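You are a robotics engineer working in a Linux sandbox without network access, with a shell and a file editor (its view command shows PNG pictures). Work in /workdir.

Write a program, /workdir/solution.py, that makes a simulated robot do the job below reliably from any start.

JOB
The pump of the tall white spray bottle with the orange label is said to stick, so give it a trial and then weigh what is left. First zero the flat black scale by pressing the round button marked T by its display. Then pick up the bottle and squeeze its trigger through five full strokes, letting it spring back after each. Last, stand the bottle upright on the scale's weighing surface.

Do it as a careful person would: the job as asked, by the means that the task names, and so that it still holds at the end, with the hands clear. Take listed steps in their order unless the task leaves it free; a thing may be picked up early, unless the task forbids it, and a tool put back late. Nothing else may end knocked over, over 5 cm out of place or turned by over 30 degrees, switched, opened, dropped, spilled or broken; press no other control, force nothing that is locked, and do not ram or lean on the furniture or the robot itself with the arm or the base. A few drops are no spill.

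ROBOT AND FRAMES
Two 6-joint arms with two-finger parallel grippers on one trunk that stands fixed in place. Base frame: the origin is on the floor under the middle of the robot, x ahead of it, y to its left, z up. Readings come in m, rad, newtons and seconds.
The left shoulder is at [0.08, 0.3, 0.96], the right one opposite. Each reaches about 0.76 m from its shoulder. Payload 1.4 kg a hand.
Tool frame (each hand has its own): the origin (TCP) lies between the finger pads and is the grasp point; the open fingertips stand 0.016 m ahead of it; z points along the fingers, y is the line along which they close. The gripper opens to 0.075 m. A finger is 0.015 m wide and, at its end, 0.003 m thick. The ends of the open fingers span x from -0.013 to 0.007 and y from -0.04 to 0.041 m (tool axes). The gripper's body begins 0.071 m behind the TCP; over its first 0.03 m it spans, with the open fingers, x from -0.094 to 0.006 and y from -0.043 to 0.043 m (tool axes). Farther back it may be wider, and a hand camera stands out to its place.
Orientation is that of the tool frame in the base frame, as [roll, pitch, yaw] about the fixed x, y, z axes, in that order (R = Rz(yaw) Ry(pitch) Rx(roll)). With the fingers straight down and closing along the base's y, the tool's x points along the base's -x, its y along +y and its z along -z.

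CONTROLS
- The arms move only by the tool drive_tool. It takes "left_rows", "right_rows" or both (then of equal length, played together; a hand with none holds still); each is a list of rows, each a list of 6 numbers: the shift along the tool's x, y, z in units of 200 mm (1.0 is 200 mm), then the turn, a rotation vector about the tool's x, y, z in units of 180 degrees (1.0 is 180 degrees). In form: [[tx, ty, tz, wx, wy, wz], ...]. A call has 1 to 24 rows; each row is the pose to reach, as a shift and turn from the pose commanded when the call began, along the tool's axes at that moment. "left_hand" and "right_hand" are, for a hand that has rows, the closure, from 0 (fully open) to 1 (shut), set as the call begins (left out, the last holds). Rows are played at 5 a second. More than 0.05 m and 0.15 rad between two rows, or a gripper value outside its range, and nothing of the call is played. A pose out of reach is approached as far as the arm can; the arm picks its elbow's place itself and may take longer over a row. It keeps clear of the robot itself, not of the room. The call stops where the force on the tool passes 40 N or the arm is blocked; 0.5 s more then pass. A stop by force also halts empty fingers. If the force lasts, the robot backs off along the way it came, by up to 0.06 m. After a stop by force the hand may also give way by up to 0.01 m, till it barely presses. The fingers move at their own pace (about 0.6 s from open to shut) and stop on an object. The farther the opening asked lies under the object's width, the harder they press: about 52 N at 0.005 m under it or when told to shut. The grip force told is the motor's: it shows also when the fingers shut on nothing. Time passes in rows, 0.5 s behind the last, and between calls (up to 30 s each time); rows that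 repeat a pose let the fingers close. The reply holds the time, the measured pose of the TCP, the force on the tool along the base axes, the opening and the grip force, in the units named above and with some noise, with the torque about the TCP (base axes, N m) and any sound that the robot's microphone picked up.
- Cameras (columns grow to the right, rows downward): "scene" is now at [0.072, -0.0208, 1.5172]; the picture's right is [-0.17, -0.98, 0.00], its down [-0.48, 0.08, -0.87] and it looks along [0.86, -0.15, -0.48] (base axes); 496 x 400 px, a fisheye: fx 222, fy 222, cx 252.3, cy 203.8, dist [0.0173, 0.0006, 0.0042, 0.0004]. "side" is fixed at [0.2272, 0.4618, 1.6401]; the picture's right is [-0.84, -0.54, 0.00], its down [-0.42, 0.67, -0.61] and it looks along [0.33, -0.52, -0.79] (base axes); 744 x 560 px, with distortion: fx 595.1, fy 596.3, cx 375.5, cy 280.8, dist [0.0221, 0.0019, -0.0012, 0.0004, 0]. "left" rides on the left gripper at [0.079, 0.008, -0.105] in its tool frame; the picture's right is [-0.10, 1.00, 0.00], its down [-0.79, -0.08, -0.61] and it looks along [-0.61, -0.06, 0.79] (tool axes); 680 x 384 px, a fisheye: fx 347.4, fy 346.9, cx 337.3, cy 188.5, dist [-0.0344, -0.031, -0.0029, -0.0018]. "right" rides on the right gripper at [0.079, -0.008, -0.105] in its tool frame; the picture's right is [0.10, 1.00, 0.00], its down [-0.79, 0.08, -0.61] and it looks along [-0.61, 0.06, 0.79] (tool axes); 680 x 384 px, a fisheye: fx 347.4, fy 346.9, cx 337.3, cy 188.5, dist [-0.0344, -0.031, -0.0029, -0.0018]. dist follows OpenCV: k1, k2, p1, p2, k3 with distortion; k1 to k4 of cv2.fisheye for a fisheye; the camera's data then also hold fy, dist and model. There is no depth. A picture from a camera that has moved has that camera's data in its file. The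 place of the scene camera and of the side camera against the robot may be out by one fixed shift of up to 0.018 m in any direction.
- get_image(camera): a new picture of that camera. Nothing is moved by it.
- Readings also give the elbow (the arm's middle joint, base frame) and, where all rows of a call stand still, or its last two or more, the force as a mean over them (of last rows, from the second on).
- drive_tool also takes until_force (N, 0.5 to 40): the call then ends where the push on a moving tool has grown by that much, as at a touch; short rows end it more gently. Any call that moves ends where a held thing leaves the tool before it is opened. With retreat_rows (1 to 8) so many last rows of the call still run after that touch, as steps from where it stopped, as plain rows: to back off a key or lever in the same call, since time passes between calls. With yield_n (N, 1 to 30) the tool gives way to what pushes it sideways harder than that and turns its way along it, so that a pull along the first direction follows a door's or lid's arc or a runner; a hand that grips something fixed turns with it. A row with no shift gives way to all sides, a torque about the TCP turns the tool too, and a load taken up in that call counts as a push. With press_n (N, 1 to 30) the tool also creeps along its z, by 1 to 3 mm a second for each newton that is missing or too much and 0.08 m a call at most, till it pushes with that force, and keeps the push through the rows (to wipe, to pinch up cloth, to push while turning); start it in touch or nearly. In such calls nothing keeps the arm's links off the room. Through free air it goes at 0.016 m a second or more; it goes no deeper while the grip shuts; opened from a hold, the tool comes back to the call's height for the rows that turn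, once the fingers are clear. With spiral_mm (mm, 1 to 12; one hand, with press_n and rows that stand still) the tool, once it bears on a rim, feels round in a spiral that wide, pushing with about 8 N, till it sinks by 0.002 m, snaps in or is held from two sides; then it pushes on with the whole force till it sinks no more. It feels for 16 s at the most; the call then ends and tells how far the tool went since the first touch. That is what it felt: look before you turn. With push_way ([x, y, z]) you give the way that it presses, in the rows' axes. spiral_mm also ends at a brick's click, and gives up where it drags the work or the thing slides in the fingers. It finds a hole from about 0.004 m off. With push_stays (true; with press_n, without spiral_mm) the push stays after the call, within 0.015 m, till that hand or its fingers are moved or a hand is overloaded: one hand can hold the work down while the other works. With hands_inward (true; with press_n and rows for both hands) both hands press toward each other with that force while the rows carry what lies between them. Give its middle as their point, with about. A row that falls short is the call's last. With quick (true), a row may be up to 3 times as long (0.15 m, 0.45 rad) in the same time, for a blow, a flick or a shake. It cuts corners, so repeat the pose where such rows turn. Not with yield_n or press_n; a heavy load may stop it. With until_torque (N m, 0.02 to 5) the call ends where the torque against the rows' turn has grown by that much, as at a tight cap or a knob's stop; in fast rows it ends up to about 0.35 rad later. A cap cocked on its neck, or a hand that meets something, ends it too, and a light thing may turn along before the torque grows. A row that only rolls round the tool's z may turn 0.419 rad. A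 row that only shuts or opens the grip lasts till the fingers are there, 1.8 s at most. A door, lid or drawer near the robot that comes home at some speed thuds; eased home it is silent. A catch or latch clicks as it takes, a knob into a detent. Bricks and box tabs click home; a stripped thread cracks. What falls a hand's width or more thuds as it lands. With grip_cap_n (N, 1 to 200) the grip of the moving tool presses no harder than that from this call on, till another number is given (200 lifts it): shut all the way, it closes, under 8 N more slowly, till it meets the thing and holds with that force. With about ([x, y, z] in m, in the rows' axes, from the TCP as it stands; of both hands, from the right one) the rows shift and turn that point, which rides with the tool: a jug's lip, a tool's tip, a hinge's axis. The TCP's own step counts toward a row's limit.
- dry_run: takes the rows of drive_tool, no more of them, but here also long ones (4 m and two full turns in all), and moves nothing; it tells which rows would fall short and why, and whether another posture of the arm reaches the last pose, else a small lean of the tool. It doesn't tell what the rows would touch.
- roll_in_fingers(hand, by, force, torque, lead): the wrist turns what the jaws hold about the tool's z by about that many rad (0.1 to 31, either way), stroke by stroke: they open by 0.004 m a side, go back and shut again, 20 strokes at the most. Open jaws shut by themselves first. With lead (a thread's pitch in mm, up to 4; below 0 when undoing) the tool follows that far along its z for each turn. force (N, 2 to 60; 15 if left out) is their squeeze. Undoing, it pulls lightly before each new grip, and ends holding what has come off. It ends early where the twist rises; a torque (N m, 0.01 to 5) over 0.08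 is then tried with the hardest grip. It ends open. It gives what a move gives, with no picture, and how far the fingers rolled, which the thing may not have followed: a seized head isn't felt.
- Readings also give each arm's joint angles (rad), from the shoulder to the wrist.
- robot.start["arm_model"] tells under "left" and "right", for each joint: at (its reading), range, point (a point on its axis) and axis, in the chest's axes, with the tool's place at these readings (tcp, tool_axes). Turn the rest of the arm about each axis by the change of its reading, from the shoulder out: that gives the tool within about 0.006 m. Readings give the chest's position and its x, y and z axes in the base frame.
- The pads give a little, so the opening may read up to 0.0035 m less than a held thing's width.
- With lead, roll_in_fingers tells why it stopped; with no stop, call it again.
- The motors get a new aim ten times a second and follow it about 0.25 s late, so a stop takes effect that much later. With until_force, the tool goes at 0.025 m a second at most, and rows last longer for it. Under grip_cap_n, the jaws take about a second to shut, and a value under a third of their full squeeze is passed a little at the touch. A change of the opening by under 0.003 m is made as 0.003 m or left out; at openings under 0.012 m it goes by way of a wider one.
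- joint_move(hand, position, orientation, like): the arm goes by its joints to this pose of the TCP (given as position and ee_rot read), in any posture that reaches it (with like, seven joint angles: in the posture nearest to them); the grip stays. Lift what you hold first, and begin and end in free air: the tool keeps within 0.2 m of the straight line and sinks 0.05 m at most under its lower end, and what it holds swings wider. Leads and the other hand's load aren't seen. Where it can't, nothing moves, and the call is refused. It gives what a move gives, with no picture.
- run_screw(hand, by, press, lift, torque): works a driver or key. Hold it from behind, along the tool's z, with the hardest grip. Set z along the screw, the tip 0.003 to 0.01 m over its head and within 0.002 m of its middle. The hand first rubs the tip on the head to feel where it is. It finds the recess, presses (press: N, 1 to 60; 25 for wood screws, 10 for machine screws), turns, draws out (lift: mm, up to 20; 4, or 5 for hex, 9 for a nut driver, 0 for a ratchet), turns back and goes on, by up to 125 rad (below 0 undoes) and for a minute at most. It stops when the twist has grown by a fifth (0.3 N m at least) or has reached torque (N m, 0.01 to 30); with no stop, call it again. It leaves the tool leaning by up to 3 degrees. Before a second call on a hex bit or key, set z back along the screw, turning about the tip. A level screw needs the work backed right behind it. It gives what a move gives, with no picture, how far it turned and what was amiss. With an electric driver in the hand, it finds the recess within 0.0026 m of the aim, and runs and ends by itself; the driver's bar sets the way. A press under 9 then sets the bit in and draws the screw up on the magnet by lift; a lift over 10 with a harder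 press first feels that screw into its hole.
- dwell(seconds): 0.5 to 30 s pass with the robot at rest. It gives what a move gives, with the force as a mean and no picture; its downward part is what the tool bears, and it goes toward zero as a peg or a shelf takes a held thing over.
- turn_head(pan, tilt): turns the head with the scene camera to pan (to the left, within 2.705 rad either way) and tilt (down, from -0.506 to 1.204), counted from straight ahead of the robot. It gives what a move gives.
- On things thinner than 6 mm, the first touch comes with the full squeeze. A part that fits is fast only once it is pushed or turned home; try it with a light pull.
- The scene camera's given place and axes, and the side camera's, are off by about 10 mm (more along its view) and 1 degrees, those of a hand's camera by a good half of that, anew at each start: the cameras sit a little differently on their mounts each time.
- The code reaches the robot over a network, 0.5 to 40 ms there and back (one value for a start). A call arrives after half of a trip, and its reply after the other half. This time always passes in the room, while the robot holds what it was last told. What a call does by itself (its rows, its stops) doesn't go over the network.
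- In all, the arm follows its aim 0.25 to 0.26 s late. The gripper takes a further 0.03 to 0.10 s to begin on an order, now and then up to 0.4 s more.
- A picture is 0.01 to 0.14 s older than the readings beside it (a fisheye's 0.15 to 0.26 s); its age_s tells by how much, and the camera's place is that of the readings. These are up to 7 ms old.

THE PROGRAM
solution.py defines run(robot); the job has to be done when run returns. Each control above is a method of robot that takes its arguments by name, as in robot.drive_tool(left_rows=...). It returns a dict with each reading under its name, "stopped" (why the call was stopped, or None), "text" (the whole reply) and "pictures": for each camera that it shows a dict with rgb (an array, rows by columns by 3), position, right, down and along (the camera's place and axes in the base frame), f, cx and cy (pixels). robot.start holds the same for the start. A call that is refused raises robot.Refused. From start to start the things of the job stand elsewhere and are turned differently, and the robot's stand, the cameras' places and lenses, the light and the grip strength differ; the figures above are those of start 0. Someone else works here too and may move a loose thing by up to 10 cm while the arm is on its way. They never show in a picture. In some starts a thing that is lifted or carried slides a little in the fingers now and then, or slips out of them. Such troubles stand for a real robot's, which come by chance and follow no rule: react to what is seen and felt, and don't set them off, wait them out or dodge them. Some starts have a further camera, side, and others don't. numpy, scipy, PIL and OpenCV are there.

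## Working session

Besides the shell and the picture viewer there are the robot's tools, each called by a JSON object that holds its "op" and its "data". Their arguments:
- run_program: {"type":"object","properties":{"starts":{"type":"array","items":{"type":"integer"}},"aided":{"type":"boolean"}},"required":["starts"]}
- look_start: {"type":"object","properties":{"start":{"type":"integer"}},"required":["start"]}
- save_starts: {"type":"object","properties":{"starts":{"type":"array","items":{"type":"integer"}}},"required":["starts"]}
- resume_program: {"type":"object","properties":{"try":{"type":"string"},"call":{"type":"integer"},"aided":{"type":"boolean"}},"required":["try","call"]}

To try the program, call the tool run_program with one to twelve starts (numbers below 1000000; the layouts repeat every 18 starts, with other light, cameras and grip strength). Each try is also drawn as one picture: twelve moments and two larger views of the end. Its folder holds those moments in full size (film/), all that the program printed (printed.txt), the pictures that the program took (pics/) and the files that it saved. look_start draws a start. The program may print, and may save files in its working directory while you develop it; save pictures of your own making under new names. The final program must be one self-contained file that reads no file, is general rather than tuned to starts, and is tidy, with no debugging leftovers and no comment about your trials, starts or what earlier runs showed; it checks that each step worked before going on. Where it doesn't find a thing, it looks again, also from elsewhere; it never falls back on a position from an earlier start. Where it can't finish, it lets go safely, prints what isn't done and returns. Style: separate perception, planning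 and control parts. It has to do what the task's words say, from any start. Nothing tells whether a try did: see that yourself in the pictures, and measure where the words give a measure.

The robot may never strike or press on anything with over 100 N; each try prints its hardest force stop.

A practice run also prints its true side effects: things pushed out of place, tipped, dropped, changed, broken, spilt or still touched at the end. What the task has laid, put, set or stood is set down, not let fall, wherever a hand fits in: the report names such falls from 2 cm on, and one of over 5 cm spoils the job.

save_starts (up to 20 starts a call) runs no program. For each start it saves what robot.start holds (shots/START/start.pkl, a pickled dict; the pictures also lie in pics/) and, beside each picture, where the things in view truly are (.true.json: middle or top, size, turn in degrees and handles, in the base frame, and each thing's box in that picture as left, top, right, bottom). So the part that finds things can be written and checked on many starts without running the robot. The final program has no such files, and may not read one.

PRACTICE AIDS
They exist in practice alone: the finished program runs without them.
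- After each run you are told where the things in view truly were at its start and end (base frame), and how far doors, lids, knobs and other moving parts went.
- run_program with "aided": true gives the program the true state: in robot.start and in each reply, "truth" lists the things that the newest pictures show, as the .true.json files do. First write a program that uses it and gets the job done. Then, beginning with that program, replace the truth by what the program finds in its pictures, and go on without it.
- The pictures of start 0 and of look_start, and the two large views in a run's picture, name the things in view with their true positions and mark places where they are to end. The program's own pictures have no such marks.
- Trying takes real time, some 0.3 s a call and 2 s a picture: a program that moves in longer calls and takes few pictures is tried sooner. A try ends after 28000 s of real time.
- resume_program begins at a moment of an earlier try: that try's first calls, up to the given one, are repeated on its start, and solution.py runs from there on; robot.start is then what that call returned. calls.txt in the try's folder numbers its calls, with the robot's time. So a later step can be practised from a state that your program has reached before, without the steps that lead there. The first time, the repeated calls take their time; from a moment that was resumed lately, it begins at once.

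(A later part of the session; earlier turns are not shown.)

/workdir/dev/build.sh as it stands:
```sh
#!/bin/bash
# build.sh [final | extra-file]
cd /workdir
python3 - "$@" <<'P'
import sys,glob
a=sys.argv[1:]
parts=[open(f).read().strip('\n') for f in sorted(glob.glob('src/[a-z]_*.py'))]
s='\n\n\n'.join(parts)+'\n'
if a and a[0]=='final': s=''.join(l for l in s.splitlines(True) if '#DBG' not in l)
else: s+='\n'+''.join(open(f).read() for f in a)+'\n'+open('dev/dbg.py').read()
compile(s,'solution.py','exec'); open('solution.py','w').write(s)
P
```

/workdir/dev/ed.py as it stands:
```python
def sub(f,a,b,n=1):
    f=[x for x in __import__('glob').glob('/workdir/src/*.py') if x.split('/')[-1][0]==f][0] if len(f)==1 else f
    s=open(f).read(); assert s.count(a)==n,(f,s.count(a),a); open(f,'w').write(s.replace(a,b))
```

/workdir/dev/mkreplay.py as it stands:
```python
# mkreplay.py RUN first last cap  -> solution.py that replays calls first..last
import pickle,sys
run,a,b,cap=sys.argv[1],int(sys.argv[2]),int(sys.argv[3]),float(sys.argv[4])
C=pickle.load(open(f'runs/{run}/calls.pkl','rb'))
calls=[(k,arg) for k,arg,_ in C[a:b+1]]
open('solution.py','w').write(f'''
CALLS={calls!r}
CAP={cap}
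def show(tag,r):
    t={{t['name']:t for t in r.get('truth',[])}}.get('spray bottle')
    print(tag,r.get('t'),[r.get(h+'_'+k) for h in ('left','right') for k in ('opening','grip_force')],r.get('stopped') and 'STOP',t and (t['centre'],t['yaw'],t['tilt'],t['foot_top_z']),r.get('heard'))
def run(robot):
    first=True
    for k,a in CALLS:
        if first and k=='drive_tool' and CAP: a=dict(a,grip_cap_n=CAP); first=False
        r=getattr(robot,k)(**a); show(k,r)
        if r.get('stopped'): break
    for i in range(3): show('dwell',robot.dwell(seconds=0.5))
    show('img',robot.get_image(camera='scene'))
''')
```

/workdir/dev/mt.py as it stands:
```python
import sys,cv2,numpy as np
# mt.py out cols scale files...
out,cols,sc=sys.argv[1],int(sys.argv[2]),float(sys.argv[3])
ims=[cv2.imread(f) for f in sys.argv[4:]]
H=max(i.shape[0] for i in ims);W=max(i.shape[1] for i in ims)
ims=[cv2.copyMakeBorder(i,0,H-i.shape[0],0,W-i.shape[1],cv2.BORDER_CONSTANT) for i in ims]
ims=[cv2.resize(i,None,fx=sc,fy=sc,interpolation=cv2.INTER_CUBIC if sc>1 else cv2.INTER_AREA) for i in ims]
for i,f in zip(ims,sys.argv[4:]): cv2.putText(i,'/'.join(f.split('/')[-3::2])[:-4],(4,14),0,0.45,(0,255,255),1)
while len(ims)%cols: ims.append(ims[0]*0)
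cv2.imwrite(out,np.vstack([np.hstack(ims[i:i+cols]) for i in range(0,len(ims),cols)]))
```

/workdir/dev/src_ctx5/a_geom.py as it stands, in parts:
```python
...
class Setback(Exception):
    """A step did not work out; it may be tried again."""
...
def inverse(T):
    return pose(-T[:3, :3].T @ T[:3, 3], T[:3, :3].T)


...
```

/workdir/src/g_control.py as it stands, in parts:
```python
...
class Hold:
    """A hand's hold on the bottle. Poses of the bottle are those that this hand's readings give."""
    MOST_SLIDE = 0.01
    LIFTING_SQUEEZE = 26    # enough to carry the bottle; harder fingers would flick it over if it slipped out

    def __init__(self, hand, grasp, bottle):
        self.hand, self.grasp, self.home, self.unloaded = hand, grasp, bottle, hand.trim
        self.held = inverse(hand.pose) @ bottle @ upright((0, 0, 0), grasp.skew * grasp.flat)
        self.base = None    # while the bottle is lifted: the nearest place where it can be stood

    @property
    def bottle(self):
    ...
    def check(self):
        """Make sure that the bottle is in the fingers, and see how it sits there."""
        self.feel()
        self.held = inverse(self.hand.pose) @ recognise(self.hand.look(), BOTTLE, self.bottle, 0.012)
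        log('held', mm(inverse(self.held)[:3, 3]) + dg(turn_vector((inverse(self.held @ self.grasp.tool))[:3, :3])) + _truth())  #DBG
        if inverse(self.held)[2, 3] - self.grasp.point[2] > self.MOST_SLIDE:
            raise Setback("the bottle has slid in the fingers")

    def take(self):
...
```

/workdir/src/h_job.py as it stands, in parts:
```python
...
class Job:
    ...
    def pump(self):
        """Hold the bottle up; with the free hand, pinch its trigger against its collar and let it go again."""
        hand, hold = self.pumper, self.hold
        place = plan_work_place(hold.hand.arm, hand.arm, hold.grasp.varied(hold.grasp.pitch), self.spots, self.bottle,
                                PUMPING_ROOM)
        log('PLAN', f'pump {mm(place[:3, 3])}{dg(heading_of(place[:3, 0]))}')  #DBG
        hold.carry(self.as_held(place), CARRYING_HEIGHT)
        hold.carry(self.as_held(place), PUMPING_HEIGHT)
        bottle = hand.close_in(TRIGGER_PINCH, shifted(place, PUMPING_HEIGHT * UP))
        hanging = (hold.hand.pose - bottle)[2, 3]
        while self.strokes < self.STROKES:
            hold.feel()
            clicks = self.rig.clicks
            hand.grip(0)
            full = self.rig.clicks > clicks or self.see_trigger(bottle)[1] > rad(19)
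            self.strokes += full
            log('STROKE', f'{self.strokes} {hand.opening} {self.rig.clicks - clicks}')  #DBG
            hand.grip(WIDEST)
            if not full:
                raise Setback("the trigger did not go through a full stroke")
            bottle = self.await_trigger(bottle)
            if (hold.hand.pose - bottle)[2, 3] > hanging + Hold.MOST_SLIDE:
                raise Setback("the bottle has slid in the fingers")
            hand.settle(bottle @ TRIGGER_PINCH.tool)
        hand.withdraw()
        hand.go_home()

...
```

{"op": "resume_program", "data": {"try": "012_start118", "call": 118, "aided": true}}

```text
start 118: the program ran to its end; ended at 228 s after 14 calls; force stops 0; side effects: spray bottle was let fall 2 cm into its place; picture: runs/025_start118/film.png
truly, at the start (base frame, m): parts scale tare button middle [0.579, -0.005, 0.879], slid to -0.0 (shut 0.0, open 0.002); spray bottle middle [0.644, -0.172, 0.995], turned -151.0 degrees; spray bottle trigger middle [0.676, -0.154, 1.085], turned to -0.0 degrees (shut 0.0, open 20.0); parts scale pan top [0.683, 0.05, 0.878], turned -90.0 degrees; big nut middle [0.6, 0.43, 0.864], turned -50.0 degrees; long bolt middle [0.641, 0.481, 0.865], turned 20.0 degrees; big nut middle [0.692, 0.455, 0.864], turned -70.0 degrees; big nut middle [0.71, 0.435, 0.864], turned -90.0 degrees; parts scale middle [0.665, 0.05, 0.869], turned -90.0 degrees; long bolt middle [0.697, 0.518, 0.865], turned -138.0 degrees; vice jaw middle [0.535, 0.65, 0.93], slid to 0.0 (shut 0.0, open 0.08); long bolt middle [0.748, 0.468, 0.865], turned -98.0 degrees; left workbench drawer middle [0.779, 0.319, 0.735], slid to 0.0 (shut 0.0, open 0.544); wire brush middle [0.806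, 0.22, 0.88], turned -88.0 degrees; right workbench drawer middle [0.779, -0.419, 0.735], slid to 0.0 (shut 0.0, open 0.544); long bolt middle [0.782, 0.498, 0.865], turned -76.0 degrees
truly, at the end (base frame, m): parts scale tare button middle [0.579, -0.005, 0.879], slid to -0.0 (shut 0.0, open 0.002); spray bottle middle [0.608, -0.123, 0.995], turned 142.0 degrees; spray bottle trigger middle [0.637, -0.146, 1.085], turned to -0.0 degrees (shut 0.0, open 20.0); parts scale pan top [0.683, 0.05, 0.878], turned -90.0 degrees; parts scale middle [0.665, 0.05, 0.869], turned -90.0 degrees
truly, parts that move: parts scale tare button slides from 0 (shut) to 2 (open) mm: -0 at the start, -0 to 2 on the way, -0 at the end; spray bottle trigger turns from 0 (shut) to 20 (open) degrees: -0 at the start, -0 to -0 on the way, -0 at the end; vice jaw slides from 0 (shut) to 80 (open) mm: 0 at the start, 0 to 0 on the way, 0 at the end; left workbench drawer slides from 0 (shut) to 544 (open) mm: 0 at the start, 0 to 0 on the way, 0 at the end; right workbench drawer slides from 0 (shut) to 544 (open) mm: 0 at the start, 0 to 0 on the way, 0 at the end; started nail slides from 0 (shut) to 24 (open) mm: 0 at the start, 0 to 0 on the way, 0 at the end; bracket bolt turns from 0 (shut) to 200 (open) degrees: 0 at the start, 0 to 0 on the way, 0 at the end; started screw turns from 0 (shut) to 1656 (open) degrees: 0 at the start, 0 to 0 on the way, 0 at the end
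drive_tool 214.5 [0.024, 25.7, 0.0748, 0.1] None ([0.618, -0.142, 0.995], 146.0, 0, [0.86, 1.13]) None
get_image None [None, None, None, None] None ([0.618, -0.142, 0.995], 146.0, 0, [0.86, 1.13]) None
drive_tool 215.9 [0.024, 25.6, 0.0748, 0.1] None ([0.618, -0.142, 0.995], 146.0, 0, [0.86, 1.13]) None
drive_tool 217.2 [0.024, 26.4, 0.0748, 0.0] None ([0.618, -0.142, 0.995], 146.0, 0, [0.86, 1.13]) None
drive_tool 218.6 [0.0239, 25.5, 0.0748, 0.1] None ([0.618, -0.142, 0.995], 146.0, 0, [0.86, 1.13]) None
drive_tool 219.9 [0.0239, 25.5, 0.0748, 0.1] None ([0.619, -0.142, 0.995], 146.0, 0, [0.86, 1.13]) None
drive_tool 221.2 [0.0239, 25.5, 0.0748, 0.2] None ([0.62, -0.144, 1.0], 145.0, 1, [0.864, 1.136]) None
drive_tool 222.6 [0.0239, 26.3, 0.0748, 0.0] None ([0.623, -0.146, 1.008], 145.0, 3, [0.87, 1.146]) None
get_image None [None, None, None, None] None ([0.623, -0.146, 1.008], 145.0, 3, [0.87, 1.146]) None
drive_tool 225.0 [0.0, 23.5, 0.0748, 0.1] STOP ([0.608, -0.123, 0.995], 142.0, 0, [0.86, 1.13]) None
dwell 226.0 [0.0, 23.8, 0.0748, 0.1] None ([0.608, -0.123, 0.995], 142.0, 0, [0.86, 1.13]) None
dwell 227.1 [0.0, 23.5, 0.0748, 0.0] None ([0.608, -0.123, 0.995], 142.0, 0, [0.86, 1.13]) None
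dwell 228.1 [0.0, 23.8, 0.0748, 0.0] None ([0.608, -0.123, 0.995], 142.0, 0, [0.86, 1.13]) None
img None [None, None, None, None] None ([0.608, -0.123, 0.995], 142.0, 0, [0.86, 1.13]) None
```

```bash
cd /workdir && python3 dev/mkreplay.py 018_start413 45 50 26; rm -f v/a.png; R=runs/024_start409; python3 dev/mt.py v/a.png 2 0.55 $R/fit_042_bottle.jpg $R/fit_045_bottle.jpg
```

```text
(no output)
```

{"op": "resume_program", "data": {"try": "018_start413", "call": 44, "aided": true}}

```text
start 413: the program ran to its end; ended at 94 s after 10 calls; force stops 0; side effects: none; picture: runs/026_start413/film.png
truly, at the start (base frame, m): parts scale tare button middle [0.629, 0.045, 0.879], slid to -0.0 (shut 0.0, open 0.002); spray bottle middle [0.725, -0.04, 0.995], turned -175.0 degrees; spray bottle trigger middle [0.762, -0.037, 1.085], turned to -0.0 degrees (shut 0.0, open 20.0); parts scale pan top [0.733, 0.1, 0.878], turned -90.0 degrees; big nut middle [0.65, 0.48, 0.864], turned -50.0 degrees; long bolt middle [0.691, 0.531, 0.865], turned 20.0 degrees; parts scale middle [0.715, 0.1, 0.869], turned -90.0 degrees; big nut middle [0.742, 0.505, 0.864], turned -70.0 degrees; big nut middle [0.76, 0.485, 0.864], turned -90.0 degrees; vice jaw middle [0.585, 0.7, 0.93], slid to 0.0 (shut 0.0, open 0.08); long bolt middle [0.747, 0.568, 0.865], turned -138.0 degrees
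truly, at the end (base frame, m): parts scale tare button middle [0.629, 0.045, 0.879], slid to -0.0 (shut 0.0, open 0.002); spray bottle middle [0.733, -0.035, 0.995], turned -173.0 degrees; spray bottle trigger middle [0.77, -0.031, 1.085], turned to -0.0 degrees (shut 0.0, open 20.0); parts scale pan top [0.733, 0.1, 0.878], turned -90.0 degrees; parts scale middle [0.715, 0.1, 0.869], turned -90.0 degrees; big nut middle [0.65, 0.48, 0.864], turned -50.0 degrees; hammer middle [0.898, -0.09, 0.876], turned -93.0 degrees
truly, parts that move: parts scale tare button slides from 0 (shut) to 2 (open) mm: -0 at the start, -0 to 2 on the way, -0 at the end; spray bottle trigger turns from 0 (shut) to 20 (open) degrees: -0 at the start, -0 to -0 on the way, -0 at the end; vice jaw slides from 0 (shut) to 80 (open) mm: 0 at the start, 0 to 0 on the way, 0 at the end; left workbench drawer slides from 0 (shut) to 544 (open) mm: 0 at the start, 0 to 0 on the way, 0 at the end; started screw turns from 0 (shut) to 1656 (open) degrees: 0 at the start, 0 to 0 on the way, 0 at the end; bracket bolt turns from 0 (shut) to 200 (open) degrees: 0 at the start, 0 to 0 on the way, 0 at the end
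drive_tool 81.0 [0.0751, 0.2, 0.0241, 22.8] None ([0.725, -0.04, 0.995], -175.0, 0, [0.86, 1.13]) None
get_image None [None, None, None, None] None ([0.725, -0.04, 0.995], -175.0, 0, [0.86, 1.13]) None
drive_tool 83.6 [0.0751, 0.0, 0.0241, 22.0] None ([0.725, -0.04, 0.995], -174.0, 0, [0.86, 1.13]) None
drive_tool 86.2 [0.0751, 0.1, 0.0241, 22.3] None ([0.726, -0.04, 0.995], -174.0, 0, [0.86, 1.13]) None
drive_tool 88.7 [0.0751, 0.0, 0.0241, 22.8] None ([0.726, -0.04, 0.995], -174.0, 0, [0.86, 1.13]) None
drive_tool 91.1 [0.0751, 0.1, 0.0007, 0.0] STOP ([0.733, -0.035, 0.995], -173.0, 0, [0.86, 1.13]) None
dwell 92.1 [0.0751, 0.1, 0.0007, 0.0] None ([0.733, -0.035, 0.995], -173.0, 0, [0.86, 1.13]) None
dwell 93.1 [0.0751, 0.1, 0.0007, 0.0] None ([0.733, -0.035, 0.995], -173.0, 0, [0.86, 1.13]) None
dwell 94.2 [0.0751, 0.2, 0.0007, 0.1] None ([0.733, -0.035, 0.995], -173.0, 0, [0.86, 1.13]) None
img None [None, None, None, None] None ([0.733, -0.035, 0.995], -173.0, 0, [0.86, 1.13]) None
```

View /workdir/v/a.png

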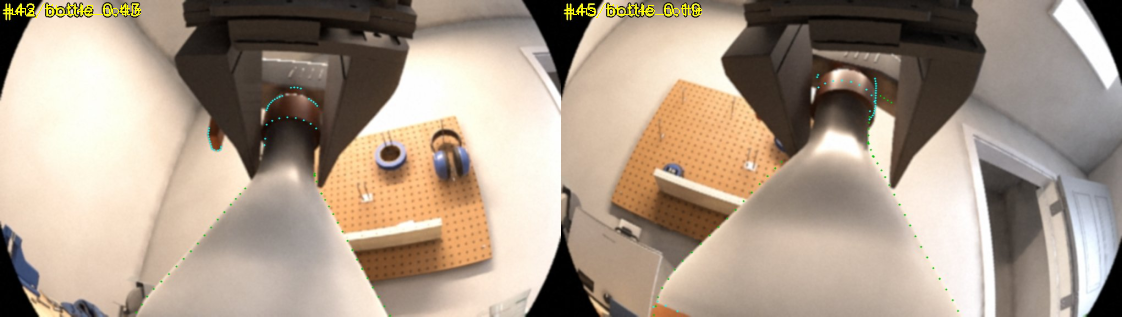

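```bash
cd /workdir && python3 - <<'E'
exec(open('dev/ed.py').read())
sub('g','''        if inverse(self.held)[2, 3] - self.grasp.point[2] > self.MOST_SLIDE:
            raise Setback("the bottle has slid in the fingers")
''','''        self.check_slide()

    def check_slide(self, since_last_look=0.0):
        if inverse(self.held)[2, 3] - self.grasp.point[2] + since_last_look > self.MOST_SLIDE:
            raise Setback("the bottle has slid in the fingers")
''')
sub('h','''            if (hold.hand.pose - bottle)[2, 3] > hanging + Hold.MOST_SLIDE:
                raise Setback("the bottle has slid in the fingers")
''','''            hold.check_slide((hold.hand.pose - bottle)[2, 3] - hanging)
''')
E
python3 dev/mkreplay.py 018_start404 127 135 30; sed -i "s/r=getattr(robot,k)(\*\*a); show(k,r)/r=getattr(robot,k)(**a)/; s/for i in range(3): show/for i in range(1): show/" solution.py
```

```text
(no output)
```

{"op": "resume_program", "data": {"try": "018_start404", "call": 126, "aided": true}}

```text
start 404: the program ran to its end; ended at 244 s after 11 calls; force stops 0; side effects: spray is still touched; picture: runs/027_start404/film.png
truly, at the start (base frame, m): parts scale tare button middle [0.579, 0.045, 0.879], slid to -0.0 (shut 0.0, open 0.002); spray bottle middle [0.655, -0.229, 0.995], turned -19.0 degrees; spray bottle trigger middle [0.62, -0.218, 1.085], turned to -0.0 degrees (shut 0.0, open 20.0); parts scale pan top [0.683, 0.1, 0.878], turned -90.0 degrees; parts scale middle [0.665, 0.1, 0.869], turned -90.0 degrees; big nut middle [0.692, 0.505, 0.864], turned -70.0 degrees; big nut middle [0.71, 0.485, 0.864], turned -90.0 degrees; long bolt middle [0.697, 0.568, 0.865], turned -138.0 degrees; long bolt middle [0.748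, 0.518, 0.865], turned -98.0 degrees; wire brush middle [0.806, 0.27, 0.88], turned -88.0 degrees; left workbench drawer middle [0.779, 0.369, 0.735], slid to 0.0 (shut 0.0, open 0.544); right workbench drawer middle [0.779, -0.369, 0.735], slid to 0.0 (shut 0.0, open 0.544); vice jaw middle [0.535, 0.7, 0.93], slid to 0.0 (shut 0.0, open 0.08); cross screwdriver middle [0.825, -0.38, 0.875], turned 98.0 degrees
truly, at the end (base frame, m): parts scale tare button middle [0.579, 0.045, 0.879], slid to -0.0 (shut 0.0, open 0.002); spray bottle middle [0.609, -0.059, 1.028], turned 147.0 degrees; spray bottle trigger middle [0.639, -0.079, 1.119], turned to -0.0 degrees (shut 0.0, open 20.0); parts scale pan top [0.683, 0.1, 0.878], turned -90.0 degrees; parts scale middle [0.665, 0.1, 0.869], turned -90.0 degrees; hammer middle [0.848, -0.09, 0.876], turned -93.0 degrees; started nail middle [0.96, -0.02, 0.911], slid to 0.0 (shut 0.0, open 0.024); started screw middle [0.95, -0.14, 0.902], turned to 0.0 degrees (shut 0.0, open 1656.0); pine batten middle [0.955, -0.08, 0.882], turned -95.0 degrees; wire brush middle [0.806, 0.27, 0.88], turned -88.0 degrees
truly, parts that move: parts scale tare button slides from 0 (shut) to 2 (open) mm: -0 at the start, -0 to -0 on the way, -0 at the end; spray bottle trigger turns from 0 (shut) to 20 (open) degrees: -0 at the start, -0 to -0 on the way, -0 at the end; left workbench drawer slides from 0 (shut) to 544 (open) mm: 0 at the start, 0 to 0 on the way, 0 at the end; right workbench drawer slides from 0 (shut) to 544 (open) mm: 0 at the start, 0 to 0 on the way, 0 at the end; vice jaw slides from 0 (shut) to 80 (open) mm: 0 at the start, 0 to 0 on the way, 0 at the end; started screw turns from 0 (shut) to 1656 (open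) degrees: 0 at the start, 0 to 0 on the way, 0 at the end; started nail slides from 0 (shut) to 24 (open) mm: 0 at the start, 0 to 0 on the way, 0 at the end
dwell 243.6 [0.0239, 30.6, 0.075, 0.1] None ([0.609, -0.059, 1.028], 147.0, 1, [0.892, 1.163]) None
img None [None, None, None, None] None ([0.609, -0.059, 1.028], 147.0, 1, [0.892, 1.163]) None
```

```bash
cd /workdir && sed -i 's/^CAP=.*/CAP=48/' solution.py
```

```text
(no output)
```

{"op": "resume_program", "data": {"try": "018_start404", "call": 126, "aided": true}}

```text
start 404: the program ran to its end; ended at 242 s after 11 calls; force stops 0; side effects: spray is still touched; picture: runs/028_start404/film.png
truly, at the start (base frame, m): parts scale tare button middle [0.579, 0.045, 0.879], slid to -0.0 (shut 0.0, open 0.002); spray bottle middle [0.655, -0.229, 0.995], turned -19.0 degrees; spray bottle trigger middle [0.62, -0.218, 1.085], turned to -0.0 degrees (shut 0.0, open 20.0); parts scale pan top [0.683, 0.1, 0.878], turned -90.0 degrees; parts scale middle [0.665, 0.1, 0.869], turned -90.0 degrees; big nut middle [0.692, 0.505, 0.864], turned -70.0 degrees; big nut middle [0.71, 0.485, 0.864], turned -90.0 degrees; long bolt middle [0.697, 0.568, 0.865], turned -138.0 degrees; long bolt middle [0.748, 0.518, 0.865], turned -98.0 degrees; wire brush middle [0.806, 0.27, 0.88], turned -88.0 degrees; left workbench drawer middle [0.779, 0.369, 0.735], slid to 0.0 (shut 0.0, open 0.544); right workbench drawer middle [0.779, -0.369, 0.735], slid to 0.0 (shut 0.0, open 0.544); vice jaw middle [0.535, 0.7, 0.93], slid to 0.0 (shut 0.0, open 0.08); cross screwdriver middle [0.825, -0.38, 0.875], turned 98.0 degrees
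truly, at the end (base frame, m): parts scale tare button middle [0.579, 0.045, 0.879], slid to -0.0 (shut 0.0, open 0.002); spray bottle middle [0.607, -0.059, 1.025], turned 146.0 degrees; spray bottle trigger middle [0.638, -0.079, 1.115], turned to -0.0 degrees (shut 0.0, open 20.0); parts scale pan top [0.683, 0.1, 0.878], turned -90.0 degrees; parts scale middle [0.665, 0.1, 0.869], turned -90.0 degrees; hammer middle [0.848, -0.09, 0.876], turned -93.0 degrees; started nail middle [0.96, -0.02, 0.911], slid to 0.0 (shut 0.0, open 0.024); started screw middle [0.95, -0.14, 0.902], turned to 0.0 degrees (shut 0.0, open 1656.0); pine batten middle [0.955, -0.08, 0.882], turned -95.0 degrees; wire brush middle [0.806, 0.27, 0.88], turned -88.0 degrees
truly, parts that move: parts scale tare button slides from 0 (shut) to 2 (open) mm: -0 at the start, -0 to -0 on the way, -0 at the end; spray bottle trigger turns from 0 (shut) to 20 (open) degrees: -0 at the start, -0 to -0 on the way, -0 at the end; left workbench drawer slides from 0 (shut) to 544 (open) mm: 0 at the start, 0 to 0 on the way, 0 at the end; right workbench drawer slides from 0 (shut) to 544 (open) mm: 0 at the start, 0 to 0 on the way, 0 at the end; vice jaw slides from 0 (shut) to 80 (open) mm: 0 at the start, 0 to 0 on the way, 0 at the end; started screw turns from 0 (shut) to 1656 (open) degrees: 0 at the start, 0 to 0 on the way, 0 at the end; started nail slides from 0 (shut) to 24 (open) mm: 0 at the start, 0 to 0 on the way, 0 at the end
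dwell 242.5 [0.0239, 48.3, 0.075, 0.0] None ([0.607, -0.059, 1.025], 146.0, 0, [0.89, 1.16]) None
img None [None, None, None, None] None ([0.607, -0.059, 1.025], 146.0, 0, [0.89, 1.16]) None
```

```bash
cd /workdir && python3 - <<'E'
exec(open('dev/ed.py').read())
sub('g','# enough to carry the bottle; harder fingers would flick it over if it slipped out','# enough to carry the bottle, with little flick if it slips out')
E
dev/build.sh
```

```text
(no output)
```

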